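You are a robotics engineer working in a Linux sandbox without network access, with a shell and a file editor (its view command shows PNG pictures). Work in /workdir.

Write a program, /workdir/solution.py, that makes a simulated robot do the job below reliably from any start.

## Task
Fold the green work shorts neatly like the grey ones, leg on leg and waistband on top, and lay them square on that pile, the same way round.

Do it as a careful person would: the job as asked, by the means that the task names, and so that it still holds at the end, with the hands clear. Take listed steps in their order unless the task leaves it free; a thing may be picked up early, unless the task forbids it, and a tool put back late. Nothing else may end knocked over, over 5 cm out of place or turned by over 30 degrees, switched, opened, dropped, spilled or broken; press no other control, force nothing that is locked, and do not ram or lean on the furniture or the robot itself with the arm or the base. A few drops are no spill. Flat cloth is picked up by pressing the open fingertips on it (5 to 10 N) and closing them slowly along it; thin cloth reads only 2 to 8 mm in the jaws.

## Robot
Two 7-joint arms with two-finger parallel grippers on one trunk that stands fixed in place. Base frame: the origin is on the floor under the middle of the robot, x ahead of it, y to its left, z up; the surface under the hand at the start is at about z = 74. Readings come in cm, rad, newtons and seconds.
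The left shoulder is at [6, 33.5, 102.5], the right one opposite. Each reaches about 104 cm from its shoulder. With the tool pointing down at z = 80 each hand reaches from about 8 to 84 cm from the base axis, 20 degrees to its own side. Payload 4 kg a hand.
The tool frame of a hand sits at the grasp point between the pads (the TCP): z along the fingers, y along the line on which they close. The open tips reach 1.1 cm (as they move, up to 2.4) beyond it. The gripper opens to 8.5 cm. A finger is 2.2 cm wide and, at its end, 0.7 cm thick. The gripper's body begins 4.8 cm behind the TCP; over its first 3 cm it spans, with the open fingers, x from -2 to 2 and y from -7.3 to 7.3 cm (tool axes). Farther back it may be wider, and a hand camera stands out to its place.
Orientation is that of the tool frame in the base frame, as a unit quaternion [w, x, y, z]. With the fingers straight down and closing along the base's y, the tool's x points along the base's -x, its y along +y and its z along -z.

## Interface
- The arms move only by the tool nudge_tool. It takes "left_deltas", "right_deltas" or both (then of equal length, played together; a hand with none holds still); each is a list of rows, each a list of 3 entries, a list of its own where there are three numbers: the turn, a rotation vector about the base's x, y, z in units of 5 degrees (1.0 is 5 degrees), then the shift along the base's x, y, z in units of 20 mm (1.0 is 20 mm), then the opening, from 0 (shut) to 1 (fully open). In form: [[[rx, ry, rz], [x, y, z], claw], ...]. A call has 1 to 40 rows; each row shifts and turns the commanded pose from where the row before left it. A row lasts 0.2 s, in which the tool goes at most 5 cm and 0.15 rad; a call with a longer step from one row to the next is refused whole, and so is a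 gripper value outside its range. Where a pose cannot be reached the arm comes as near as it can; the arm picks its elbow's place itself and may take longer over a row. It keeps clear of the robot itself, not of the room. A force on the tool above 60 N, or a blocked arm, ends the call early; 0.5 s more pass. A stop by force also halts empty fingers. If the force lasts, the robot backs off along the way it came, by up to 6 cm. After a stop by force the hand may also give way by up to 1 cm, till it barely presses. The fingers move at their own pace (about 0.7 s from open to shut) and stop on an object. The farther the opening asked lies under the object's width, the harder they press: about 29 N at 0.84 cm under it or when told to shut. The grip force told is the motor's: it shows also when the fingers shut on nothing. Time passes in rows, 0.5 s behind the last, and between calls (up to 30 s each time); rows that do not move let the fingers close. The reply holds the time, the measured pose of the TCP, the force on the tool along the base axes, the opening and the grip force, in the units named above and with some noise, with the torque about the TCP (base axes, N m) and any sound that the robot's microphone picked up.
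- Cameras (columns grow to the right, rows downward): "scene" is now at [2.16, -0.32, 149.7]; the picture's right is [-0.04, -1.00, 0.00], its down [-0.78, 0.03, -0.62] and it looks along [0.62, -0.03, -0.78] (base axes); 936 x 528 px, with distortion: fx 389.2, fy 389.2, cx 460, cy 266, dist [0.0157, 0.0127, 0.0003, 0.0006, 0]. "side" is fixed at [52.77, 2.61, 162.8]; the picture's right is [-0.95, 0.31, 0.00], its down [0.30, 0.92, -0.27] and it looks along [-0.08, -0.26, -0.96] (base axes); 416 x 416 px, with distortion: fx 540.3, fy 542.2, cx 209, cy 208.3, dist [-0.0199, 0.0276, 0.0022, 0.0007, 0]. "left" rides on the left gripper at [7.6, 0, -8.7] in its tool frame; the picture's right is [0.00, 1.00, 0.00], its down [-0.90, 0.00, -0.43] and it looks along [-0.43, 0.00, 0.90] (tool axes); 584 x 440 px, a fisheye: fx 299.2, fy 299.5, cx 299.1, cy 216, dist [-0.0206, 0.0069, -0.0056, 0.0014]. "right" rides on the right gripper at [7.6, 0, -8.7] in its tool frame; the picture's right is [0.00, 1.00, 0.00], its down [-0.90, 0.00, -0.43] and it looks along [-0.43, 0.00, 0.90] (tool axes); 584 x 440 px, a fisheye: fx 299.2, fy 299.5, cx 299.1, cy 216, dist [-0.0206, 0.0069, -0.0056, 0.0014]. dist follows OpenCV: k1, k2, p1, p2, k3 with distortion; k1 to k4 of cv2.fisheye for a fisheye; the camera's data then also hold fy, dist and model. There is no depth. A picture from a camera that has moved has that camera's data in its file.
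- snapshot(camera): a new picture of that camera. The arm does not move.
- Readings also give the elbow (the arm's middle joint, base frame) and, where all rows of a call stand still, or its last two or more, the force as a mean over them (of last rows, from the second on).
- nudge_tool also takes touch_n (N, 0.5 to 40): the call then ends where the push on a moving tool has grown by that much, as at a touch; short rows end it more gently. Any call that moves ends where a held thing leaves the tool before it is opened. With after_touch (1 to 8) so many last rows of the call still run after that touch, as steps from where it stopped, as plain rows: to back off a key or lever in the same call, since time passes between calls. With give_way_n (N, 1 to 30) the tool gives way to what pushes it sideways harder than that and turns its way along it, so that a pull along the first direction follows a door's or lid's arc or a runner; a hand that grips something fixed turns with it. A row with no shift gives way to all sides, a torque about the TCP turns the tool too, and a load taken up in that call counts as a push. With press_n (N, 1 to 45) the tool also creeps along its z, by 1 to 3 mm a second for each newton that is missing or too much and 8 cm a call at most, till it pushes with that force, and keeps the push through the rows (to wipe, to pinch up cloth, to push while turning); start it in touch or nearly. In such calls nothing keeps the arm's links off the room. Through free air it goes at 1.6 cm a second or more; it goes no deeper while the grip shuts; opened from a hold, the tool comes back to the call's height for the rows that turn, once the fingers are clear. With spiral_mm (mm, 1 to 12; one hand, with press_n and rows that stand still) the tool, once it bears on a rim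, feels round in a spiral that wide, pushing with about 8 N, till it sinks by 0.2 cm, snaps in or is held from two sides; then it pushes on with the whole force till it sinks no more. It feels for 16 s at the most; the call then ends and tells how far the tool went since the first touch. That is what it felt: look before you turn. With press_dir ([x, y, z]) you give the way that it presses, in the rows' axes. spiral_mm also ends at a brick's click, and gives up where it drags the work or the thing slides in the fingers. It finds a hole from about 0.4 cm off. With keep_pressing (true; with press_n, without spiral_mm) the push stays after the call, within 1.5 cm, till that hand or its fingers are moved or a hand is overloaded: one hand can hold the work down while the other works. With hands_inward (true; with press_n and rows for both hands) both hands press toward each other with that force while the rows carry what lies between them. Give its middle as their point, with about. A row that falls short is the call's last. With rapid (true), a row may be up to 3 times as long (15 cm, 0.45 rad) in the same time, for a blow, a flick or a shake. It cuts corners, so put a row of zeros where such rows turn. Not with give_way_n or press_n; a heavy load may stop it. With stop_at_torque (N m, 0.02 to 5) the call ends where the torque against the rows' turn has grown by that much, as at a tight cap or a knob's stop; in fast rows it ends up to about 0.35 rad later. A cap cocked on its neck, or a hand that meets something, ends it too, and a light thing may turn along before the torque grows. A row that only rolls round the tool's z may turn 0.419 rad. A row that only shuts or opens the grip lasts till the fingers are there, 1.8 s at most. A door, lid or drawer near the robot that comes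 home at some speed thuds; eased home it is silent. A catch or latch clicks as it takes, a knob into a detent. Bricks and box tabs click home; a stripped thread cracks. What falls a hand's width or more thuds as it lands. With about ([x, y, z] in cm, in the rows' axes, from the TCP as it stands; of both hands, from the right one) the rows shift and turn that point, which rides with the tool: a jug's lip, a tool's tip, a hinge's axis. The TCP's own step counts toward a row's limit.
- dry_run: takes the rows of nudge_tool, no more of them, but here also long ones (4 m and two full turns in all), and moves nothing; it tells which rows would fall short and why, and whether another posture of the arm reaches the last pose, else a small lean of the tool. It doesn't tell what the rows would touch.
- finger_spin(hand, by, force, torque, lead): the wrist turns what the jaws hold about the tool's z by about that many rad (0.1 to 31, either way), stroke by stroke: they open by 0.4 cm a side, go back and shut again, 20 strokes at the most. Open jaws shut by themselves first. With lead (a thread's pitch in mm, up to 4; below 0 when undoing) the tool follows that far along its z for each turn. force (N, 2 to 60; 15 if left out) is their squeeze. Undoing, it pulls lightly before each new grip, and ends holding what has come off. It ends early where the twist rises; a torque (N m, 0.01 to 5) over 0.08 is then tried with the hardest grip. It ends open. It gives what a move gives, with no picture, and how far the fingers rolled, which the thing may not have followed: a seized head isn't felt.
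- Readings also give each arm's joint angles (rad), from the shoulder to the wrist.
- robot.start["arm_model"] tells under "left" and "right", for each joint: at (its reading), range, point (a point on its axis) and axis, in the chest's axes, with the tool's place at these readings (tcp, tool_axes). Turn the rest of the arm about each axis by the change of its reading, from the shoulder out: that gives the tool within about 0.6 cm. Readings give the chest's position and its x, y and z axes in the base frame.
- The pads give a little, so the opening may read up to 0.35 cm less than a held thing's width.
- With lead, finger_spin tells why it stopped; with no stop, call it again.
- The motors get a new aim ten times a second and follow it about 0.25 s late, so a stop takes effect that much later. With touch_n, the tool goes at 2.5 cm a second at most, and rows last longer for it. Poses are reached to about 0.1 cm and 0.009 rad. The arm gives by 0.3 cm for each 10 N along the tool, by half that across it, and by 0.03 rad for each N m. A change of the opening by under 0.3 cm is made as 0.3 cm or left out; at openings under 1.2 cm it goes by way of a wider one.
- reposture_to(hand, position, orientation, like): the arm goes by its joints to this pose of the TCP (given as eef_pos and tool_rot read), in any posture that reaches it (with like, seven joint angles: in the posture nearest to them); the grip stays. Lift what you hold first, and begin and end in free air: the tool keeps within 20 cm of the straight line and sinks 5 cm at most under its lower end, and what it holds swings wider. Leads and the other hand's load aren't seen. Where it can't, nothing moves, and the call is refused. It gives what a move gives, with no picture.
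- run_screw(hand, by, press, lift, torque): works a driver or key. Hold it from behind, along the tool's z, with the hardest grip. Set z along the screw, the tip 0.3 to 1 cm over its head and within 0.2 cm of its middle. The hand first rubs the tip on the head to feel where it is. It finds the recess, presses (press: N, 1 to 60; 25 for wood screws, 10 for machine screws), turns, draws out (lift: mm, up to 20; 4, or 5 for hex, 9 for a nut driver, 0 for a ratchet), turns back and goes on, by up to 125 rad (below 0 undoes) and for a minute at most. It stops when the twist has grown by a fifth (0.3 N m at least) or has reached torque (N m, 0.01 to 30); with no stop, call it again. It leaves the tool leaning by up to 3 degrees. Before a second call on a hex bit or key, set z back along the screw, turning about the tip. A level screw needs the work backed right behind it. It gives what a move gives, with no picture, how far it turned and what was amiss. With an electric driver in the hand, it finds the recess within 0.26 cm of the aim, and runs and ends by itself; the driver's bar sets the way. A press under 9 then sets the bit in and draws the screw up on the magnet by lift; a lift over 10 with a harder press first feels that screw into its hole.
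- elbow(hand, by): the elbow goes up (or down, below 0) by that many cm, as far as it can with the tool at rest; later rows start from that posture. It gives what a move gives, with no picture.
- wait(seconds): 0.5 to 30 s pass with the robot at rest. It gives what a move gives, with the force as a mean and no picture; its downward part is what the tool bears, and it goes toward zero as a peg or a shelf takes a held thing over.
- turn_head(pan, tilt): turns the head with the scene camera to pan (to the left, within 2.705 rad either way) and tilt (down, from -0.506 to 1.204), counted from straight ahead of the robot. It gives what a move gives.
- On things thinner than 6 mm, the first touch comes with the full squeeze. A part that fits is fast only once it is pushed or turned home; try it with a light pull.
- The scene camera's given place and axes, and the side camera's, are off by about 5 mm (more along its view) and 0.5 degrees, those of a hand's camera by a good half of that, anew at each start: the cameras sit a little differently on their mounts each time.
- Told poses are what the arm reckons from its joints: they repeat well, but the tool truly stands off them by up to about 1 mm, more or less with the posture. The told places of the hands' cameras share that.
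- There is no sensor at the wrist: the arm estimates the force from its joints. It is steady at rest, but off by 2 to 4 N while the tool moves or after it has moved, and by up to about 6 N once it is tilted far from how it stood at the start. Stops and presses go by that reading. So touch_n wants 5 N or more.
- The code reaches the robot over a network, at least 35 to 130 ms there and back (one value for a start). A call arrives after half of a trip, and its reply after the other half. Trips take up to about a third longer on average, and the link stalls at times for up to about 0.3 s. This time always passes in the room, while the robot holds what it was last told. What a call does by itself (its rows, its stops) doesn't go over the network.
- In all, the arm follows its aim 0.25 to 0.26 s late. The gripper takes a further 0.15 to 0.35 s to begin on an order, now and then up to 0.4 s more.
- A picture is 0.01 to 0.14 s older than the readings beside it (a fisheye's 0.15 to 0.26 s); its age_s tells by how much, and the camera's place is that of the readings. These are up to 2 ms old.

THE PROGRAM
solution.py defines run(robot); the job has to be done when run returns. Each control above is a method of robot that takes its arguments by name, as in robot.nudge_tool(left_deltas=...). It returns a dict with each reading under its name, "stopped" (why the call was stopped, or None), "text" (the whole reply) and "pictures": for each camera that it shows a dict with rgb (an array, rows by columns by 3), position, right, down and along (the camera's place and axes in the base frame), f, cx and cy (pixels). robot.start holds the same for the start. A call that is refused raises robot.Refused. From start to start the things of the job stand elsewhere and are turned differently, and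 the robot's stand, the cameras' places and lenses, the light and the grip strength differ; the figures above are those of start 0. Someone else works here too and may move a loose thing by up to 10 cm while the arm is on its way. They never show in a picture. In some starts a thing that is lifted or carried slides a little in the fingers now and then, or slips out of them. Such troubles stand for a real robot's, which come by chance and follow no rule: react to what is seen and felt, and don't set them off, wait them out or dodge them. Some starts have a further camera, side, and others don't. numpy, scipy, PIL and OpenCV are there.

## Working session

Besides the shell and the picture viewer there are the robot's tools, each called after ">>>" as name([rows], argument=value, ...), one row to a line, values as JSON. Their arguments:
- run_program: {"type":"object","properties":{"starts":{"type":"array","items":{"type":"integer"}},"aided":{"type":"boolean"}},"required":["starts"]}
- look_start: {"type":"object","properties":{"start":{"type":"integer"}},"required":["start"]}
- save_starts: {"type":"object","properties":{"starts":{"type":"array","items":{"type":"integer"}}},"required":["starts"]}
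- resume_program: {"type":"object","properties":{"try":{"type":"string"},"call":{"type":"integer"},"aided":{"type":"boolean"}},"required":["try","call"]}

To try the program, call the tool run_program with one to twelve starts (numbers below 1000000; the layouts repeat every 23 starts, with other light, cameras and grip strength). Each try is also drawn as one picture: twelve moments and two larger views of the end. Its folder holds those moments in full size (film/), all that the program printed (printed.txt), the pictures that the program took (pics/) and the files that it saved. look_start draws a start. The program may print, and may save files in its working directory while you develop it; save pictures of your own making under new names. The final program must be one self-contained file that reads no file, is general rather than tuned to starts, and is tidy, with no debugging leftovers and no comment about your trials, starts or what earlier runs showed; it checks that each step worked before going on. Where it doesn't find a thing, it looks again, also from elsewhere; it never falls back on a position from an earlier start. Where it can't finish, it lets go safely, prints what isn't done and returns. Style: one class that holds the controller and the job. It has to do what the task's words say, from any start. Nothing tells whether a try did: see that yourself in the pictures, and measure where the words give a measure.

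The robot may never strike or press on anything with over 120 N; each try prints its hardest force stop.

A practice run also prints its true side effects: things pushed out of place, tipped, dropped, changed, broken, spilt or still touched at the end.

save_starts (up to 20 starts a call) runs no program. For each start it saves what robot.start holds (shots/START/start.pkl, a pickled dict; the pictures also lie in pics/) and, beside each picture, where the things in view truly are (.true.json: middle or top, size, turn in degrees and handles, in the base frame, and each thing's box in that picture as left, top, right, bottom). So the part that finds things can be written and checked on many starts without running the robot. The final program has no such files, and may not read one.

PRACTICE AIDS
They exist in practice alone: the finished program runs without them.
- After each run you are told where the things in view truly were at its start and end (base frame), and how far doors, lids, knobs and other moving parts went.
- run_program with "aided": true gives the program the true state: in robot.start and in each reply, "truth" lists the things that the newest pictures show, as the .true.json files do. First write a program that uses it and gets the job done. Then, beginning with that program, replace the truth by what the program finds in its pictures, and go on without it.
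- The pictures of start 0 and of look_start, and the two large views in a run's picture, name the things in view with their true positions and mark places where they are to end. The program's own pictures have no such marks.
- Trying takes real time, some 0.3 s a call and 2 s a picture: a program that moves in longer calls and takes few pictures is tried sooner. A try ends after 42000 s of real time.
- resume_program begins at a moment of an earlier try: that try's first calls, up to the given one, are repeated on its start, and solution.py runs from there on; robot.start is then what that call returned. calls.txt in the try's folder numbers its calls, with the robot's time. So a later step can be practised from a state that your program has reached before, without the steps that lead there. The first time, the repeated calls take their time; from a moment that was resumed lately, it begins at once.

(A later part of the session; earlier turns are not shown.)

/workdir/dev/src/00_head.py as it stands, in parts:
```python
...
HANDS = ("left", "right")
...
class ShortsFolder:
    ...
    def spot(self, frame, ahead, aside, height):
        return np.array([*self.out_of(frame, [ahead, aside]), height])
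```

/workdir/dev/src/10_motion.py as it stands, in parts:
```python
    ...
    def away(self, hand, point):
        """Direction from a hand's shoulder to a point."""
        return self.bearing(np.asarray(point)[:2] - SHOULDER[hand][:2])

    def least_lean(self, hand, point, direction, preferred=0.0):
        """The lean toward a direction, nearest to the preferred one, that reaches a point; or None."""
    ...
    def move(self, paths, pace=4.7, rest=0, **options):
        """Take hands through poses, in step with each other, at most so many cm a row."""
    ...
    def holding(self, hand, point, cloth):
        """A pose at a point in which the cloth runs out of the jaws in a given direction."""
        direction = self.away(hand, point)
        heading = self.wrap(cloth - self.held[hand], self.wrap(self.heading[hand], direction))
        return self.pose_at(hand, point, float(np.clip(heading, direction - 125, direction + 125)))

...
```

```bash
cd /workdir/dev; ls; cat src/00_head.py src/10_motion.py
```

```text
a.py
cnt_e17
cnt_e18
cnt_e21
col.py
e1.py
e10.py
e11.py
e12.py
e13.py
e14.py
e15.py
e16.py
e17.py
e18.py
e19.py
e2.py
e20.py
e21.py
e22.py
e23.py
e3.py
e4.py
e5.py
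e6.py
e7.py
e8.py
e9.py
frames.py
geo.py
lib.py
mk.sh
mk2.sh
mont.py
sheet.py
src
t_survey.py
top.py
wrap.py
z.py
"""Fold the green shorts like the grey ones and lay them square on their pile.

Lengths are in cm and angles in degrees, in the robot's base frame unless a name says otherwise.
"""
import cv2
import numpy as np
from scipy.ndimage import map_coordinates
from scipy.optimize import least_squares
from scipy.spatial.transform import Rotation

HANDS = ("left", "right")
SHOULDER = {"left": np.array([6.0, 33.5, 102.5]), "right": np.array([6.0, -33.5, 102.5])}
UPPER_ARM, FOREARM = 42.0, 31.4
WRIST_TO_TIP = 33.35            # wrist centre to the shut fingertips
TCP_TO_TIP = 2.4
JAW = 8.5                       # widest opening
TABLE = 74.0                    # height of the table top
PILE = 77.2                     # height of the top of the pile
TRANSIT = 88.0                  # fingertips at this height pass over everything on the tables
CELL = 0.2                      # grid of the top views

# One leg of the shorts as (way down from the waist, way out from the centre seam).
LEG = np.array([[0, 0], [0, 18.3], [4, 18.6], [14, 23.6], [26, 27.6], [34, 28.8], [45.5, 29.6], [45.5, 5], [30, 0]])


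class ShortsFolder:
    """Controller and job.

    A pose is [x, y, z, heading, lean x, lean y]: the place of the shut fingertips, the direction
    in which the hand's camera stands out (the jaws close across it) and the way the fingers lean.
    A frame is (origin, yaw). A shape is the top view of a piece of cloth (see shape_of).
    """

    def __init__(self, robot):
        self.robot = robot
        self.reading = robot.start
        self.heading = {"left": -180.0, "right": 180.0}
        self.opening = {hand: JAW for hand in HANDS}
        self.held = {}              # hand -> direction of the cloth in its jaws, from its heading
        self.table = None           # frame at the table's near left corner
        self.table_width = None
        self.pile = None            # measures of the pile (see measure_parcel)
        self.work = None            # frame at the middle of the seam as it is laid down
        self.gaze = None

    # ---------------------------------------------------------------- geometry

    @staticmethod
    def unit(angle):
        return np.array([np.cos(np.radians(angle)), np.sin(np.radians(angle))])

    @staticmethod
    def bearing(vector):
        return float(np.degrees(np.arctan2(vector[1], vector[0])))

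    @staticmethod
    def wrap(angle, about=0.0):
        return (angle - about + 180) % 360 - 180 + about

    def out_of(self, frame, points):
        """Base coordinates of points given in a frame."""
        origin, yaw = frame
        return origin + np.asarray(points, float) @ np.array([self.unit(yaw), self.unit(yaw + 90)])

    def into(self, frame, points):
        """A frame's coordinates of points given in the base frame."""
        origin, yaw = frame
        return (np.asarray(points, float)[..., :2] - origin) @ np.array([self.unit(yaw), self.unit(yaw + 90)]).T

    def spot(self, frame, ahead, aside, height):
        return np.array([*self.out_of(frame, [ahead, aside]), height])

    # ------------------------------------------------------------------ motion

    @staticmethod
    def tilt_of(pose):
        return Rotation.from_rotvec(np.radians([pose[5], -pose[4], 0]))

    def turn_of(self, pose):
        return self.tilt_of(pose) * Rotation.from_euler("xz", [180, pose[3]], degrees=True)

    def axis_of(self, pose):
        return self.tilt_of(pose).apply([0, 0, -1])

    def pose_now(self, hand):
        w, x, y, z = self.reading[hand + "_tool_rot"]
        turn = Rotation.from_quat([x, y, z, w])
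        axis = turn.apply([0, 0, 1])
        lean = np.degrees(np.arccos(np.clip(-axis[2], -1, 1))) * self.unit(self.bearing(axis))
        pose = np.array([*(self.reading[hand + "_eef_pos"] + TCP_TO_TIP * axis), 0, *lean])
        pose[3] = self.wrap(self.bearing((self.tilt_of(pose).inv() * turn).apply([1, 0, 0])), self.heading[hand])
        return pose

    def away(self, hand, point):
        """Direction from a hand's shoulder to a point."""
        return self.bearing(np.asarray(point)[:2] - SHOULDER[hand][:2])

    def least_lean(self, hand, point, direction, preferred=0.0):
        """The lean toward a direction, nearest to the preferred one, that reaches a point; or None."""
        leans = np.arange(-40.0, 100.0)
        axes = np.column_stack([np.outer(np.sin(np.radians(leans)), self.unit(direction)), -np.cos(np.radians(leans))])
        wrists = np.asarray(point) - WRIST_TO_TIP * axes - SHOULDER[hand]
        span = np.linalg.norm(wrists, axis=1)
        elbow = np.arccos(np.clip((span ** 2 + FOREARM ** 2 - UPPER_ARM ** 2) / (2 * span * FOREARM), -1, 1))
        bend = np.arccos(np.clip((axes * wrists).sum(1) / span, -1, 1)) - elbow
        leans = leans[(span < 71.0) & (span > 27) & (bend < 1.45)]
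        return leans[abs(leans - preferred).argmin()] if len(leans) else None

    def pose_at(self, hand, point, heading, preferred=0.0):
        """The most upright pose in reach at a point."""
        direction = self.away(hand, point)
        lean = self.least_lean(hand, point, direction, preferred)
        if lean is None:
            raise RuntimeError(f"the {hand} hand cannot reach {np.round(point).tolist()}")
        return np.array([*point, heading, *(lean * self.unit(direction))])

    def pose_on(self, hand, point, heading, give=90.0, most=58.0):
        """A pose with both fingertips level at a point, near a heading or its opposite: as far
        points need a lean, and that only goes across the jaws, the heading may give way."""
        direction, options = self.away(hand, point), []
        for change in np.arange(-give, give + 1, 5.0):
            for turned in (self.wrap(heading + change, direction), self.wrap(heading + change + 180, direction)):
                lean = self.least_lean(hand, point, turned) if abs(turned - direction) < 110 else None
                if lean is not None and -25 <= lean <= most:
                    pose = np.array([*point, turned, *(lean * self.unit(turned))])
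                    pose[2] += 1.1 * abs(np.sin(np.radians(lean)))
                    if self.clear_of_neighbour(pose):
                        options.append((abs(lean) + 0.7 * abs(change) + 0.02 * abs(turned - direction), pose))
        if not options:
            raise RuntimeError(f"the {hand} hand cannot get at {np.round(point).tolist()}")
        return min(options, key=lambda option: option[0])[1]

    def clear_of_neighbour(self, pose):
        """Whether the hand stays out of the higher table on the left and the things on it."""
        body = [[x, y, z] for x, half, depths in ((2, 7.3, (-7, -10)), (-2, 7.3, (-7, -10)), (10, 4.5, (-10, -13)),
                                                 (-4.5, 4.5, (-12, -20)), (0, 5, (0,)))
                for y in (-half, half) for z in depths]
        points = pose[:3] + self.turn_of(pose).apply(body)
        return bool(((self.into(self.table, points)[:, 1] < 0) | (points[:, 2] > TRANSIT - 1)).all())

    def nudge(self, rows, **options):
        try:
            self.reading = self.robot.nudge_tool(**{hand + "_deltas": part for hand, part in rows.items()}, **options)
        except self.robot.Refused as refusal:
            raise RuntimeError(f"a move was refused: {refusal}") from None
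        for hand in rows:
            self.heading[hand] = self.pose_now(hand)[3]

    def move(self, paths, pace=4.7, rest=0, **options):
        """Take hands through poses, in step with each other, at most so many cm a row."""
        paths = {hand: np.atleast_2d(path) for hand, path in paths.items()}
        tracks = {hand: [self.pose_now(hand)] for hand in paths}
        for index, stride in enumerate(np.broadcast_to(pace, len(next(iter(paths.values()))))):
            count = 1
            for hand, path in paths.items():
                change = path[index] - tracks[hand][-1]
                lean = np.linalg.norm(change[4:])
                turn = np.radians(np.hypot(abs(change[3]) + 0.5 * lean, lean))
                count = max(count, (np.linalg.norm(change[:3]) + TCP_TO_TIP * np.radians(lean)) / stride, turn / 0.145)
            for hand, path in paths.items():
                tracks[hand] += list(np.linspace(tracks[hand][-1], path[index], int(np.ceil(count)) + 1)[1:])
        tracks = {hand: track + track[-1:] * rest for hand, track in tracks.items()}
        length = len(next(iter(tracks.values()))) - 1
        for first in range(0, length, 20 if length > 40 else 40):
            last = min(length, first + (20 if length > 40 else 40))
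            self.heading.update({hand: track[last][3] for hand, track in tracks.items()})
            self.nudge({hand: self.rows_of(hand, track[first:last + 1]) for hand, track in tracks.items()}, **options)
            self.check_hold()
            if self.reading["stopped"]:
                break
        miss = max(np.linalg.norm(self.pose_now(hand)[:3] - path[-1][:3]) for hand, path in paths.items())
        if miss > 2 and "touch_n" not in options:
            raise RuntimeError(f"a move fell {miss:.0f} cm short ({self.reading['stopped']})")

    def rows_of(self, hand, track):
        turns = [self.turn_of(pose) for pose in track]
        places = [pose[:3] - TCP_TO_TIP * self.axis_of(pose) for pose in track]
        return [[(np.degrees((turns[i + 1] * turns[i].inv()).as_rotvec()) / 5).tolist(),
                 ((places[i + 1] - places[i]) / 2).tolist(), self.opening[hand] / JAW] for i in range(len(track) - 1)]

    def stay(self, hands, rows=1, **options):
        """Rows without motion, in which the jaws go to their opening or the hands press."""
        self.nudge({hand: [[[0, 0, 0], [0, 0, 0], self.opening[hand] / JAW]] * rows for hand in hands}, **options)

    def check_hold(self):
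        for hand in self.held:
            if self.reading[hand + "_finger_gap"] < 0.07:
                raise RuntimeError(f"the {hand} hand has no cloth")

    @staticmethod
    def raised(pose, by):
        return pose + np.array([0, 0, by, 0, 0, 0])

    def travel(self, goals):
        """Take empty hands to poses, rising first where they are low."""
        paths = {}
        for hand, goal in goals.items():
            now = self.pose_now(hand)
            far = np.linalg.norm(goal[:2] - now[:2]) > 12
            start = self.raised(now, max(0, (TRANSIT if far else min(goal[2], TRANSIT)) - now[2]))
            paths[hand] = [self.pose_at(hand, start[:3], now[3]) if np.linalg.norm(now[4:]) > 3 else start, goal]
        self.move(paths)

    def release(self, hands, opening=5.0):
        self.opening.update({hand: opening for hand in hands})
        for hand in hands:
            self.held.pop(hand, None)
        self.stay(hands)

    def park(self, hands=HANDS):
        """Put hands beside the place of work, out of the head camera's way."""
        goals = {}
        for hand in hands:
            point = self.spot(self.work, 0, 43 if hand == "left" else -46, 100)
            goals[hand] = self.pose_at(hand, point, self.away(hand, point))
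        self.travel(goals)

    def look(self, camera):
        return self.robot.snapshot(camera=camera)["pictures"][camera]

    def turn_head(self, point):
        if self.gaze is None or np.linalg.norm(self.gaze - point) > 8:
            self.gaze = np.array(point)
            self.reading = self.robot.turn_head(pan=float(np.radians(self.bearing(point))),
                                                tilt=float(min(1.2, np.arctan2(149 - point[2], np.hypot(*point[:2])))))

    def overview(self, height=TABLE + 0.6):
        """The shorts as the head camera sees them."""
        for ahead, aside in ((20, -5), (25, -35), (45, 10)):
            middle = self.spot(self.work, ahead, aside, TABLE)
            self.turn_head(middle)
            shape = self.shape_of(self.look("scene"), "green", middle, 65, height)
            if shape and shape["area"] > 100:
                return shape
        raise RuntimeError("the shorts are not in sight")

    def viewpoint(self, hand, point, heading, distance):
        """The most upright pose from which the hand's camera has a point in plain view."""
        direction = self.away(hand, point)
        for lean in sorted(range(-30, 70, 3), key=lambda value: abs(value - 6)):
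            pose = np.array([0, 0, 0, heading, *(lean * self.unit(direction))])
            pose[:3] = point - self.turn_of(pose).apply([7.6 - 0.24 * distance, 0, distance - 11.1])
            if self.least_lean(hand, pose[:3], direction, lean) == lean:
                return pose
        raise RuntimeError(f"the {hand} hand cannot look at {np.round(point).tolist()}")

    # ------------------------------------------------------------------- grips

    @staticmethod
    def shortening(opening):
        """How much shorter the fingers are at an opening than when shut."""
        return TCP_TO_TIP + 3.28 - np.sqrt(5.72 ** 2 - (opening / 2 - 0.55) ** 2)

    def touch_pose(self, hand, point, heading, opening, height, **limits):
        """The pose in which open fingertips are at a height over a point."""
        pose = self.pose_on(hand, [*point, height], heading, **limits)
        pose[2] += self.shortening(opening) * self.axis_of(pose)[2]
        return pose

    def hover_over(self, pose):
        return self.raised(pose + np.r_[-10 * self.axis_of(pose), 0, 0, 0], 4)

    def shut_on_cloth(self, poses, press=7.0):
        """Press open fingertips down and close them along the cloth."""
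        self.move(poses, pace=4)
        self.stay(poses, 3, press_n=press, press_dir=[0, 0, -1])
        self.opening.update({hand: 0.0 for hand in poses})
        self.stay(poses, press_n=press, press_dir=[0, 0, -1])

    def pinch_tips(self, tips, opening=5.0, inside=1.8, floor=TABLE, thickness=0.6, give=90.0):
        """Take tips of the cloth, given for each hand as (point, way inward), after a close look."""
        def pose_for(hand, point, inward):
            return self.touch_pose(hand, point + inside * self.unit(inward), inward, opening, floor + 0.7, give=give)

        self.opening.update({hand: opening for hand in tips})
        self.travel({hand: self.hover_over(pose_for(hand, *tip)) for hand, tip in tips.items()})
        found = {}
        for hand, (point, inward) in tips.items():
            shape = self.shape_of(self.look(hand), "green", point, 12, floor + thickness)
            if shape is None:
                raise RuntimeError("the cloth is not where it was")
            found[hand] = self.tip_toward(shape, inward + 180, point, 4.5)
        poses = {}
        for hand, (point, inward) in found.items():
            heading = self.pose_now(hand)[3]
            poses[hand] = self.touch_pose(hand, point + inside * self.unit(inward), heading, opening, floor + 0.7, give=10)
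        self.move({hand: self.raised(pose, 5) for hand, pose in poses.items()})
        self.shut_on_cloth(poses)
        self.held.update({hand: found[hand][1] - poses[hand][3] for hand in poses})
        self.check_hold()
        return found

    def holding(self, hand, point, cloth):
        """A pose at a point in which the cloth runs out of the jaws in a given direction."""
        direction = self.away(hand, point)
        heading = self.wrap(cloth - self.held[hand], self.wrap(self.heading[hand], direction))
        return self.pose_at(hand, point, float(np.clip(heading, direction - 125, direction + 125)))

    def carry(self, stations, toward=0.0, **options):
        """Move what both hands hold through stations (frame, ahead, aside, height, span): the hands
        are level and a span apart across the frame. The cloth leaves each pair of jaws toward the
        other hand, turned ahead by a given angle."""
        self.move({hand: [self.holding(hand, self.spot(frame, ahead, aside + side * span / 2, height),
                                       frame[1] - side * (90 - toward))
                          for frame, ahead, aside, height, span in stations]
                   for hand, side in zip(HANDS, (1, -1))}, **options)

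    def span(self):
        return float(np.linalg.norm(self.pose_now("left")[:3] - self.pose_now("right")[:3]))

    def sweep(self, frame, strokes, height):
        """Brush open fingertips over the cloth; strokes gives each hand's start and end in a frame."""
        self.opening.update({hand: JAW for hand in strokes})
        paths = {}
        for hand, stroke in strokes.items():
            start, end = self.out_of(frame, stroke)
            first = self.touch_pose(hand, start, self.bearing(end - start), JAW, height, give=25)
            paths[hand] = [first, self.touch_pose(hand, end, first[3], JAW, height, give=10)]
        self.travel({hand: self.raised(path[0], 10) for hand, path in paths.items()})
        self.move({hand: [*path, self.raised(path[1], 6)] for hand, path in paths.items()}, pace=[4, 2.2, 4.5])
```

```bash
cd /workdir/dev; cat src/20_sight.py src/30_spread.py src/90_job.py
```

```text
    # ------------------------------------------------------------------- sight

    @staticmethod
    def project(camera, points):
        """Pixels at which a camera sees points."""
        offset = np.asarray(points, float) - np.asarray(camera["position"])
        x, y, z = (offset @ np.asarray(camera[axis]) for axis in ("right", "down", "along"))
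        k = list(camera.get("dist", [0] * 5))
        if camera.get("model") == "fisheye":
            radius = np.maximum(np.hypot(x, y), 1e-9)
            angle = np.arctan2(radius, z)
            scale = angle * np.polyval([*k[3::-1], 1], angle ** 2) / radius
            u, v = x * scale, y * scale
        else:
            a, b = x / np.maximum(z, 1e-3), y / np.maximum(z, 1e-3)
            r2 = np.minimum(a * a + b * b, 9)
            scale = np.polyval([k[4], k[1], k[0], 1], r2)
            u = a * scale + 2 * k[2] * a * b + k[3] * (r2 + 2 * a * a)
            v = b * scale + k[2] * (r2 + 2 * b * b) + 2 * k[3] * a * b
        return np.stack([camera["cx"] + camera["f"] * u, camera["cy"] + camera.get("fy", camera["f"]) * v], -1)

    @staticmethod
    def colours(camera):
        """Masks of table top, green and grey, told apart by how their hue differs from the table's."""
        red, green, blue = np.log(cv2.GaussianBlur(camera["rgb"].astype(np.float32), (0, 0), 1.0) + 2).transpose(2, 0, 1)
        tint, cool = red + blue - 2 * green, blue - red
        beige = (tint > -0.24) & (tint < -0.03) & (cool < -0.04) & (cool > -0.45) & (green > np.log(80))
        if beige.sum() < 500:
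            beige = green >= np.median(green)
        tint, cool, light = (image - np.median(image[beige]) for image in (tint, cool, green))
        return {"table": (abs(tint) < 0.06) & (abs(cool) < 0.08) & (light > -0.45),
                "green": (tint < -0.11) & (tint > -0.55) & (abs(cool) < 0.25) & (green > np.log(22)),
                "grey": (tint > 0.02) & (cool > 0.11) & (light < 0.1)}

    def top_view(self, camera, image, corner, size, height, cell=CELL):
        """An image resampled on a level plane; rows run along x and columns along y from a corner."""
        steps = np.arange(0, size, cell)
        x, y = np.meshgrid(corner[0] + steps, corner[1] + steps, indexing="ij")
        pixels = self.project(camera, np.dstack([x, y, np.full_like(x, height)]))
        pixels = np.clip(pixels, -10, 1e4).astype(np.float32)
        return cv2.remap(image.astype(np.float32), pixels[..., 0], pixels[..., 1], cv2.INTER_LINEAR), np.dstack([x, y])

    @staticmethod
    def largest(mask):
        """The largest blob of a mask, with its holes filled, and its outline as (row, column)."""
        mask = cv2.morphologyEx(mask.astype(np.uint8), cv2.MORPH_OPEN, np.ones((3, 3), np.uint8))
        outlines = cv2.findContours(mask, cv2.RETR_EXTERNAL, cv2.CHAIN_APPROX_NONE)[0]
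        if not outlines:
            return mask, np.zeros((0, 2))
        outline = max(outlines, key=cv2.contourArea)
        return cv2.drawContours(np.zeros_like(mask), [outline], -1, 1, -1), outline[:, 0, ::-1].astype(float)

    def shape_of(self, camera, colour, centre, radius, height):
        """Top view of the largest thing of a colour on the table around a centre, or None."""
        corner = np.asarray(centre[:2], float) - radius
        view, grid = self.top_view(camera, self.colours(camera)[colour], corner, 2 * radius, height)
        ahead, aside = self.into(self.table, grid).transpose(2, 0, 1)
        mask, outline = self.largest((view > 0.5) & (ahead > -3) & (aside < 0.5) & (aside > 2.5 - self.table_width))
        if mask.sum() * CELL ** 2 < 6:
            return None
        depth = cv2.distanceTransform(mask, cv2.DIST_L2, 5) - cv2.distanceTransform(1 - mask, cv2.DIST_L2, 5)
        return {"corner": corner, "cells": grid[mask > 0], "edge": corner + outline * CELL,
                "area": mask.sum() * CELL ** 2, "depth": cv2.GaussianBlur(depth * CELL, (0, 0), 1.0)}

    @staticmethod
    def depth_in(shape, points):
        """How far points lie inside a shape (below 0: outside)."""
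        return map_coordinates(shape["depth"], ((np.atleast_2d(points) - shape["corner"]) / CELL).T, order=1, mode="nearest")

    def inward_at(self, shape, point, radius=4.0):
        cells = shape["cells"]
        return self.bearing(cells[np.linalg.norm(cells - point, axis=1) < radius].mean(0) - point)

    def tip_toward(self, shape, direction, near=None, within=8.0):
        """The point of a shape that stands out farthest in a direction, and the way inward from it."""
        edge = shape["edge"]
        if near is not None:
            edge = edge[np.linalg.norm(edge - near, axis=1) < within]
        if len(edge) < 5:
            raise RuntimeError("the cloth is not where it was")
        reach = edge @ self.unit(direction)
        close = edge[reach > reach.max() - 0.25]
        point = close[np.linalg.norm(close - edge[reach.argmax()], axis=1) < 2].mean(0)
        return point, self.inward_at(shape, point)

    def sharp_tips(self, shape):
        """The tips of a shape as (point, way inward), the sharpest first."""
        edge, cells = shape["edge"], shape["cells"]
        cover = np.array([(np.linalg.norm(cells - point, axis=1) < 2.9).sum() for point in edge], float)
        tips = []
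        for point in edge[np.argsort(cover)[:len(edge) // 3]]:
            if all(np.linalg.norm(point - other) > 5 for other, _ in tips):
                tips.append((point, self.inward_at(shape, point, 3.0)))
        return tips

    def edge_line(self, points, direction):
        """Direction and one point of the straight line along which most of the points lie."""
        dx, dy, x, y = cv2.fitLine(np.float32(points), cv2.DIST_HUBER, 0.3, 0.01, 0.01).ravel()
        return (self.bearing([dx, dy]) - direction + 90) % 180 - 90 + direction, np.array([x, y], float)

    def find_table(self, camera):
        """Take the table's frame and width from a picture; tell whether it shows them."""
        corner, cell = np.array([0.0, -130.0]), 0.5
        colours = self.colours(camera)
        view, _ = self.top_view(camera, colours["table"], corner, 240, TABLE, cell)
        solid = cv2.morphologyEx(np.uint8(view > 0.5), cv2.MORPH_OPEN, np.ones((7, 7), np.uint8))
        mask, outline = self.largest(solid)
        if mask.sum() * cell ** 2 < 4000:
            return False
        edge = corner + outline * cell
        turns = np.arange(-45, 45.0)
        piles = [sum((np.bincount(np.int32(axis - axis.min())) ** 2).sum() for axis in self.into((0, yaw), edge).T)
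                 for yaw in turns]
        yaw = turns[np.argmax(piles)]
        ahead, aside = self.into((0, yaw), edge).T
        front = ahead < np.percentile(ahead, 3) + 60
        sides = []
        for values in (ahead[front], -aside[front], aside[front]):
            values = values[values < np.percentile(values, 2) + 25]
            mode = values.min() + 1 + np.convolve(np.bincount(np.int32(values - values.min())), [1, 1]).argmax() - 1
            sides.append(np.median(values[abs(values - mode) < 2]))
        self.table = (self.out_of((0, yaw), [sides[0], -sides[1]]), yaw)
        self.table_width = -sides[1] - sides[2]
        return self.table_width > 70

    def measure_parcel(self, shape, yaw=None):
        """Measures of folded shorts: a frame at the corner where their two folds meet, with the
        first axis toward the waistband, and their length and width. Without a yaw to start from,
        the gap between waistband and hems tells which way round they lie."""
        edge = shape["edge"]
        if yaw is None:
            yaw = min(cv2.minAreaRect(np.float32(edge))[2] + np.arange(4) * 90,
                      key=lambda turn: (edge @ self.unit(turn - 45)).max() - shape["cells"].mean(0) @ self.unit(turn - 45))
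        for _ in range(3):
            ahead, aside = self.into((0, yaw), edge).T
            along, across = (ahead - ahead.min()) / np.ptp(ahead), (aside.max() - aside) / np.ptp(aside)
            side_yaw, side = self.edge_line(edge[(across < 0.25) & (abs(along - 0.5) < 0.36)], yaw)
            fold_yaw, fold = self.edge_line(edge[(along < 0.25) & (abs(across - 0.46) < 0.33)], yaw + 90)
            yaw = (side_yaw + fold_yaw - 90) / 2
        frame = (self.out_of((0, yaw), [fold @ self.unit(yaw), side @ self.unit(yaw + 90)]), self.wrap(yaw))
        ahead, aside = self.into(frame, edge).T
        band = (ahead > 0.7 * ahead.max()) & (aside < -2.5) & (aside > -14)
        return {"frame": frame, "length": float(np.median(ahead[band])) if band.any() else 0.0,
                "width": float(-np.percentile(aside, 2)), "skew": fold_yaw - 90 - side_yaw}

    def fit_leg(self, shape, frame, parts):
        """Fit stretches of one leg's outline (index pairs of LEG) to a shape. The frame sits at the
        middle of the waist, the leg lies to its right. Gives it and each stretch's depths in the cloth."""
        stretches = [np.linspace(LEG[a], LEG[b], 3 + int(np.linalg.norm(LEG[a] - LEG[b]) / 1.5))[1:-1] * [1, -1]
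                     for a, b in parts]
        points = np.vstack(stretches)
        fit = least_squares(lambda p: self.depth_in(shape, self.out_of((p[:2], p[2]), points)),
                            [*frame[0], frame[1]], loss="soft_l1", f_scale=0.5, x_scale=[1, 1, 2], diff_step=None)
        frame = (fit.x[:2], fit.x[2])
        return frame, [self.depth_in(shape, self.out_of(frame, stretch)) for stretch in stretches]

    # ------------------------------------------------------------------ survey

    def survey(self):
        """Find the table and the pile, and choose the place of work."""
        self.move({"left": [24, 48, 108, 10, 0, 0], "right": [22, -44, 108, -30, 0, 0]})
        for point in ([55, -14, TABLE], [50, -40, TABLE], [55, 15, TABLE]):
            self.turn_head(np.array(point))
            if self.find_table(self.look("scene")):
                break
        else:
            raise RuntimeError("the table is not in sight")
        self.work = self.choose_work(self.out_of(self.table, [10, 38 - self.table_width]))
        return self.take_corner

    def choose_work(self, pile_corner):
        """The frame in which the spread shorts are on the free table and best within reach."""
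        best, beside = (-np.inf, None), self.into(self.table, pile_corner)[1]
        reaches = (("left", 0, 23, TABLE, 88), ("left", 37, 28, TABLE, 94), ("left", 53, 23, 130, 102),
                   ("right", 0, -23, TABLE, 88), ("right", 54, -8, TABLE, 98), ("right", 53, -23, 130, 102))
        for turn in range(-20, 16, 2):
            for ahead in np.arange(4.0, 22):
                for aside in np.arange(-38.0, -26):
                    frame = (self.out_of(self.table, [ahead, aside]), self.table[1] + turn)
                    near, waist, hem = (self.into(self.table, self.out_of(frame, points)) for points in (
                        [[-1, 24], [-5, -5], [-4, -25]], [[0, 24], [37, 29]], [[-3, -26], [24, -22]]))
                    margins = [*(near[:, 0] - 2), *(-5 - waist[:, 1]), *(hem[:, 1] - beside - 1),
                               *((self.out_of(frame, [[0, 23], [0, -23]])[:, 0] - 26) / 2),
                               *((limit - np.linalg.norm(self.spot(frame, u, v, z) - SHOULDER[hand])) / 2
                                 for hand, u, v, z, limit in reaches)]
                    score = -np.exp(-np.array(margins) / 2).sum()
                    if score > best[0]:
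                        best = (score, frame)
        return best[1]

    # --------------------------------------------------------------- spreading

    def take_corner(self):
        """The left hand takes the sharpest tip of the shorts, however they lie."""
        self.park()
        middle = self.overview(TABLE + 3)["cells"].mean(0)
        self.travel({"left": self.viewpoint("left", [*middle, TABLE], self.away("left", middle), 36)})
        shape = self.shape_of(self.look("left"), "green", middle, 40, TABLE + 0.7)
        if shape is None:
            raise RuntimeError("the cloth is not where it was")
        self.pinch_tips({"left": self.sharp_tips(shape)[0]})
        return self.take_lowest

    def take_lowest(self):
        """Let the shorts hang from the left hand, trail their lowest tip on the table and take it."""
        work, now = self.work, self.pose_now("left")
        path = [(18, -4, 143), (18, -3, 139), (16, 12, 122), (14, 25, 108)]
        poses = [self.holding("left", self.spot(work, *place), work[1] - 90) for place in path]
        self.move({"left": [self.raised(now, 5), self.pose_at("left", [*(now[:2] + poses[0][:2]) / 2, 105], now[3]), poses[0]]},
                  rest=2)
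        self.move({"left": poses[1:]}, pace=4)
        self.pinch_tips({"right": self.tip_toward(self.overview(), work[1] - 90)})
        return self.stretch

    def stretch(self):
        """Lift the two tips and draw them apart: their distance tells which corners they are."""
        work = self.work
        self.move({hand: self.raised(self.pose_now(hand), 4) for hand in HANDS})
        self.carry([(work, 24, 0, 130, 32)])
        self.carry([(work, 24, 0, 130, 72)], touch_n=7)
        span = self.span()
        self.note("span", span)
        if 41 < span < 51:
            return self.lay_flat
        if span >= 51:
            return self.take_apex
        raise RuntimeError("the hands do not hold two corners")

    def take_apex(self):
        """Held from corner to far corner, the shorts hang in a point: the other end of a side seam."""
        work, span = self.work, self.span() - 3
        aside = min(0.0, 21 - span / 2)
        self.carry([(work, 24, 0, 130, span), (work, 42, aside, 121, span), (work, 38, aside, 113, span),
                    (work, 17, aside, 94, span), (work, 2, aside, 83, span)], pace=4.2)
        self.release(["right"])
        self.pinch_tips({"right": self.tip_toward(self.overview(), work[1])}, opening=5.5, inside=2.0)
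        return self.stretch

    def lay_flat(self):
        """Held by one side seam, the shorts hang open: trail them flat onto the table."""
        work, span = self.work, self.span() - 1.2
        self.carry([(work, 26, 0, 133, span), (work, 50, 0, 134, span)], rest=1)
        self.carry([(work, 53, 0, 129, span), (work, 49, 0, 121, span), (work, 28, 0, 101, span),
                    (work, 12, 0, 86, span), (work, 3, 0, 78, span), (work, 0, 0, TABLE + 1.3, span)], pace=4.2)
        self.release(HANDS)
        self.park()
        self.overview()
        self.sweep(work, {"left": [[13, 9], [-6, 9]], "right": [[13, -14], [-6, -14]]}, TABLE + 0.6)
        self.park()
        self.overview()
        return None

    # --------------------------------------------------------------------- job

    def note(self, *values):
        pass

    def do(self, step):
        return step()

    def run(self):
        step = self.survey
        while step:
            step = self.do(step)


def run(robot):
    ShortsFolder(robot).run()
```

```bash
cd /workdir/dev; cat wrap.py mk2.sh top.py frames.py
```

```text
# ======== dev wrapper
import pickle,time,json,os,glob,traceback
_LOG=open('log.txt','a')
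def P(*a): print(*a,file=_LOG,flush=True)
class Spy:
    def __init__(s,r,n=0): s.r=r; s.n=n; s.start=r.start; s.Refused=r.Refused; s.t0=time.time(); s.truth={}; s.k=0; s.tag=''; s.clock=0; s.owner=None
    def __getattr__(s,name):
        def f(**k):
            r=getattr(s.r,name)(**k); s.n+=1
            for t in r.get('truth') or []:
                if t['name']=='green shorts': s.truth=t
            if name=='snapshot':
                s.k+=1; cam=k['camera']; pickle.dump(dict(r['pictures'][cam],truth=s.truth),open(f'p{s.k:02d}_{cam}_{s.tag}.pkl','wb'))
                P(f'  {s.n} snap p{s.k:02d} {cam}',s.truth.get('own_corners',''),s.truth.get('top_z',''))
            else:
                s.clock=r['clock']; w=[l[:200] for l in r['text'].split('\n') if 'reach' in l or 'heard' in l or 'sound' in l or 'left the' in l or 'short' in l and 'shorts' not in l]
                o=s.owner; wall=''
                if o.table is not None:
                    d=o.into(o.table,r['right_elbow'])[1]+o.table_width
                    if d<12: wall=f'ELBOW {d:.0f}'
                P(f"  {s.n} t={r['clock']:.0f}/{time.time()-s.t0:.0f}",'P' if 'press_n' in k else '',*[f"{h[0]} {np.round(r[h+'_eef_pos'],1).tolist()} F{np.round(r[h+'_wrist_force']).astype(int).tolist()} g{r[h+'_finger_gap']}" for h in HANDS if h+'_deltas' in k],(r['stopped'] or '')[:150],*w,wall)
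            return r
        return f
class Dev(ShortsFolder):
    def note(s,*v): P('   #',*[np.round(x,1).tolist() if isinstance(x,(float,np.ndarray,np.floating)) else x for x in v])
    def do(s,step):
        name=step.__name__; sp=s.robot; sp.tag=name; P(f'== {name} at call {sp.n} t={sp.clock:.0f}')
        pickle.dump((name,{k:v for k,v in s.__dict__.items() if k not in('robot',)}|{'reading':{k:v for k,v in s.reading.items() if k!='pictures'}}),open(f'ck{sp.n}.pkl','wb'))
        if name in CFG.get('stop',[]) and sp.n>CFG.get('call',-1) or sp.clock>CFG.get('until',1e9): raise SystemExit
        try: return step()
        except RuntimeError as e:
            P('!! FAIL',e); s.fails=getattr(s,'fails',0)+1
            if s.fails>CFG.get('fails',0):
                sp.snapshot(camera='scene'); raise SystemExit
            raise
def run(robot):
    sp=Spy(robot,CFG.get('call',0)); d=Dev(sp); sp.owner=d
    try:
        if 'try' in CFG:
            name,st=pickle.load(open(f"/workdir/runs/{CFG['try']}/ck{CFG['call']}.pkl",'rb')); d.__dict__.update(st); d.fails=0
            d.survey=getattr(d,CFG.get('step',name))
        d.run()
    except SystemExit: pass
    except Exception: P(traceback.format_exc()); raise
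    P('END')
#!/bin/bash
# mk2.sh 'python dict or list of dicts (cycled per run)' [extra.py]
cd /workdir; cat dev/src/*.py > dev/core.py; cat dev/core.py dev/wrap.py > solution.py; echo 0 > dev/cnt
cat >> solution.py <<F
CFG=${1:-dict()}
if isinstance(CFG,list):
    _k=int(open('/workdir/dev/cnt').read()); open('/workdir/dev/cnt','w').write(str(_k+1)); CFG=CFG[_k%len(CFG)]
F
[ -n "$2" ] && cat $2 >> solution.py; python -m py_compile solution.py
import sys,pickle,glob; sys.path.insert(0,'/workdir/dev')
from geo import *
# top.py cols res x0 x1 y0 y1 files(pkl)...   prefix 'r:' = raw picture
cols=int(sys.argv[1]); res=float(sys.argv[2]); x0,x1,y0,y1=map(float,sys.argv[3:7]); ims=[]
H,W=len(np.arange(x1,x0,-res)),len(np.arange(y1,y0,-res))
for f in sys.argv[7:]:
    raw=f.startswith('r:'); f=f[2:] if raw else f
    g=sorted(glob.glob(f))
    if not g: ims.append(np.zeros((H,W,3),np.uint8)); continue
    f=g[-1]; p=pickle.load(open(f,'rb')); t=p.get('truth') or {}
    if raw:
        im=p['rgb'][:,:,::-1].copy()
        if 'own_corners' in t:
            for k,u in enumerate(project(p,t['own_corners'])): cv2.circle(im,tuple(np.int32(u)),4,(0,0,255) if k<2 else (255,0,0),1)
        h,w=im.shape[:2]; ww=min(w,int(h*W/H)); im=cv2.resize(im[:,(w-ww)//2:(w+ww)//2],(W,H),interpolation=cv2.INTER_AREA)
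    else:
        im=ortho(p,x0,x1,y0,y1,74.5,res)[:,:,::-1].copy()
        for k,c in enumerate(t.get('own_corners',[])): cv2.circle(im,(int((y1-c[1])/res),int((x1-c[0])/res)),4,(0,0,255) if k<2 else (255,0,0),1)
    im=np.clip(im*(150/max(60,np.percentile(im,75))),0,255).astype(np.uint8)
    cv2.putText(im,f.replace('runs/','').replace('.pkl','').replace('start',''),(3,12),0,.42,(0,0,255),1); ims.append(im)
while len(ims)%cols: ims.append(ims[0]*0)
cv2.imwrite('/workdir/out/a.png',np.vstack([np.hstack(ims[i:i+cols]) for i in range(0,len(ims),cols)]))
import pickle,sys,json,glob; sys.path.insert(0,'dev')
from geo import *
L=lambda i: pickle.load(open(f'/workdir/shots/{i}/start.pkl','rb'))
def things(i):
    T={}
    for f in glob.glob(f'/workdir/shots/{i}/pics/*.true.json'):
        for t in json.load(open(f))['things']:
            T[t['name']+(str(t['centre'][2]) if 'grey' in t['name'] else '')]=t
    return T
def rot(a): return np.array([[np.cos(a),-np.sin(a)],[np.sin(a),np.cos(a)]])
T0=things(0)
def frame(i):
    T=things(i); names=[n for n in T if n in T0 and 'shorts' not in n or 'grey' in n]
    A=np.array([T0[n]['centre'][:2] for n in names]); B=np.array([T[n]['centre'][:2] for n in names])
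    a0,b0=A.mean(0),B.mean(0); H=(A-a0).T@(B-b0); ang=np.arctan2(H[0,1]-H[1,0],H[0,0]+H[1,1])
    return ang,b0-rot(ang)@a0
if __name__=='__main__':
  for i in range(23):
    ang,t=frame(i); T=things(i)
    p=rot(ang)@np.array([64,-49.4])+t
    g=np.array(T['green shorts']['centre'][:2]); n=np.array(T['green shorts']['neck'][:2])-g
    ta=ang+np.radians(6)
    gl=rot(-ta)@(g-p); rb=rot(-ta)@(-p)
    print(i,'tableyaw',round(np.degrees(ta),1),'pile',p.round(1),'dR',np.linalg.norm(p-[6,-33.5]).round(),'dL',np.linalg.norm(p-[6,33.5]).round(),'heap in table',gl.round(1),'ang',round(np.degrees(np.arctan2(n[1],n[0])-ta)),'robot',rb.round(1),'heap dR dL',np.linalg.norm(g-[6,-33.5]).round(),np.linalg.norm(g-[6,33.5]).round())
  ims=[]
  for i in (4,5,19,18):
    s=L(i); im=ortho(s['pictures']['scene'],-10,170,-110,110,74,0.25)[:,:,::-1].copy()
    px=lambda x,y:(int((110-y)/.25),int((170-x)/.25))
    for y in(33.5,-33.5): cv2.circle(im,px(6,y),int(72/.25),(0,0,255),1); cv2.circle(im,px(6,y),5,(0,0,255),-1)
    for x in range(0,170,20):
        for y in range(-100,110,20): cv2.circle(im,px(x,y),2,(255,0,0),-1)
    ims.append(im)
  cv2.imwrite('out/a.png',np.vstack([np.hstack(ims[:2]),np.hstack(ims[2:])]))
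```

```bash
cd /workdir && python - <<'E'
import re
p='dev/src/10_motion.py'; s=open(p).read()
old=s[s.index("        self.move({hand: [self.holding(hand, self.spot(frame, ahead, aside + side * span / 2, height),"):s.index("    def span(self):")]
new='''        paths = {hand: [] for hand in HANDS}
        for frame, ahead, aside, height, span in stations:
            for shortened in np.arange(ahead, ahead - 15, -1.0):
                points = {hand: self.spot(frame, shortened, aside + side * span / 2, height) for hand, side in SIDE.items()}
                if all(self.in_reach(hand, point) for hand, point in points.items()):
                    break
            for hand, point in points.items():
                paths[hand].append(self.holding(hand, point, frame[1] - SIDE[hand] * (90 - toward)))
        self.move(paths, **options)

'''
s=s.replace(old,new)
s=s.replace('''    def pose_at(self, hand, point, heading, preferred=0.0):''','''    def in_reach(self, hand, point, most=85.0):
        lean = self.least_lean(hand, point, self.away(hand, point))
        return lean is not None and lean <= most

    def pose_at(self, hand, point, heading, preferred=0.0):''')
open(p,'w').write(s)
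p='dev/src/00_head.py'; s=open(p).read()
s=s.replace('SHOULDER = {','SIDE = {"left": 1, "right": -1}\nSHOULDER = {')
open(p,'w').write(s)
E
bash dev/mk2.sh "dict()"
```

```text
(no output)
```

>>> run_program(starts=[0,1,3,7], aided=true)

```text
start 0: the program ran to its end; ended at 75 s after 35 calls; force stops 0; side effects: none; picture: runs/033_start0/film.png
truly, at the start (base frame, cm): green shorts middle [58.8, -9.6, 77.3], its own corners (two of the hem, then the upper outer ends) [[53.9, -9.7, 74.1], [57.1, -21.0, 74.1], [68.1, -19.9, 74.4], [67.2, -4.8, 74.3]], the middle of its top edge [62.6, -16.6, 74.1], 19% lying open; notched end middle [48.2, 39.4, 82.5], turned -84.0 degrees; folded grey shorts middle [64.0, -49.4, 76.4], turned -83.0 degrees; folded grey shorts middle [62.3, -51.0, 74.8], turned -85.0 degrees; plain end middle [47.7, 44.2, 82.5], turned -84.0 degrees; sample box middle [66.5, 41.8, 82.6], turned -84.0 degrees
truly, at the end (base frame, cm): green shorts middle [44.7, 0.3, 74.4], its own corners (two of the hem, then the upper outer ends) [[73.3, 9.9, 75.0], [37.2, -32.1, 69.1], [40.0, 9.6, 79.1], [34.2, 17.4, 74.4]], the middle of its top edge [52.6, 11.9, 74.5], 54% lying open; notched end middle [48.2, 39.4, 82.5], turned -84.0 degrees; plain end middle [47.7, 44.2, 82.5], turned -84.0 degrees; sample box middle [66.5, 41.8, 82.6], turned -84.0 degrees; folded grey shorts middle [64.0, -49.4, 76.4], turned -83.0 degrees; folded grey shorts middle [62.3, -51.0, 74.8], turned -85.0 degrees; plywood back middle [47.2, 62.4, 81.1], turned -84.0 degrees

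start 1: the program ran to its end; ended at 39 s after 20 calls; force stops 0; side effects: ws shorts is still touched; picture: runs/033_start1/film.png
truly, at the start (base frame, cm): green shorts middle [58.1, -19.5, 77.3], its own corners (two of the hem, then the upper outer ends) [[53.4, -18.3, 74.1], [53.3, -30.0, 74.1], [64.1, -32.0, 74.4], [67.5, -17.2, 74.3]], the middle of its top edge [59.8, -27.3, 74.1], 19% lying open; notched end middle [45.6, 30.6, 82.5], turned -91.0 degrees; sample box middle [64.1, 30.7, 82.6], turned -91.0 degrees; plain end middle [45.7, 35.4, 82.5], turned -91.0 degrees; folded grey shorts middle [50.2, -59.4, 76.4], turned -90.0 degrees; folded grey shorts middle [48.3, -60.9, 74.8], turned -92.0 degrees
truly, at the end (base frame, cm): green shorts middle [54.7, 4.7, 89.9], its own corners (two of the hem, then the upper outer ends) [[53.1, 2.2, 74.2], [55.6, -4.3, 74.1], [63.0, 14.3, 97.1], [56.5, 10.8, 105.6]], the middle of its top edge [61.0, 10.5, 95.3], 13% lying open; sample box middle [64.1, 30.7, 82.6], turned -91.0 degrees; notched end middle [45.6, 30.6, 82.5], turned -91.0 degrees; plain end middle [45.7, 35.4, 82.5], turned -91.0 degrees

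start 3: the program ran to its end; ended at 50 s after 27 calls; force stops 0; side effects: ws shorts is still touched; picture: runs/033_start3/film.png
truly, at the start (base frame, cm): green shorts middle [58.3, -1.3, 77.3], its own corners (two of the hem, then the upper outer ends) [[53.4, -0.6, 74.1], [54.8, -12.3, 74.1], [65.8, -12.9, 74.4], [67.3, 2.1, 74.3]], the middle of its top edge [60.9, -8.8, 74.1], 19% lying open; notched end middle [47.0, 42.3, 82.5], turned -87.0 degrees; folded grey shorts middle [58.1, -47.2, 76.4], turned -86.0 degrees; plain end middle [46.7, 47.0, 82.5], turned -87.0 degrees; folded grey shorts middle [56.3, -48.8, 74.8], turned -88.0 degrees; sample box middle [65.4, 43.7, 82.6], turned -87.0 degrees
truly, at the end (base frame, cm): green shorts middle [67.7, -4.2, 122.2], its own corners (two of the hem, then the upper outer ends) [[64.5, -23.0, 106.4], [67.8, -24.5, 118.5], [75.6, 13.8, 118.6], [69.3, 15.2, 127.6]], the middle of its top edge [71.3, 13.4, 116.6], 19% lying open

start 7: the program ran to its end; ended at 66 s after 32 calls; force stops 0; side effects: none; picture: runs/033_start7/film.png
truly, at the start (base frame, cm): green shorts middle [63.3, -1.3, 77.3], its own corners (two of the hem, then the upper outer ends) [[58.6, 0.1, 74.1], [58.0, -11.6, 74.1], [68.7, -14.1, 74.4], [72.8, 0.4, 74.3]], the middle of its top edge [64.6, -9.2, 74.1], 18% lying open; folded grey shorts middle [65.0, -45.4, 76.4], turned -79.0 degrees; notched end middle [43.9, 42.3, 82.5], turned -80.0 degrees; folded grey shorts middle [63.4, -47.1, 74.8], turned -82.0 degrees; plain end middle [43.1, 47.0, 82.5], turned -80.0 degrees; sample box middle [62.0, 45.8, 82.6], turned -80.0 degrees
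truly, at the end (base frame, cm): green shorts middle [68.5, -30.1, 78.6], its own corners (two of the hem, then the upper outer ends) [[49.2, -36.1, 78.2], [69.1, -25.7, 74.1], [59.0, -22.7, 74.1], [82.7, -37.6, 76.0]], the middle of its top edge [71.0, -31.9, 77.6], 24% lying open; notched end middle [43.9, 42.3, 82.5], turned -80.0 degrees; folded grey shorts middle [65.1, -45.4, 76.4], turned -79.0 degrees; folded grey shorts middle [63.4, -47.1, 74.8], turned -82.0 degrees; plain end middle [43.1, 47.0, 82.5], turned -80.0 degrees; sample box middle [62.0, 45.8, 82.6], turned -80.0 degrees
```

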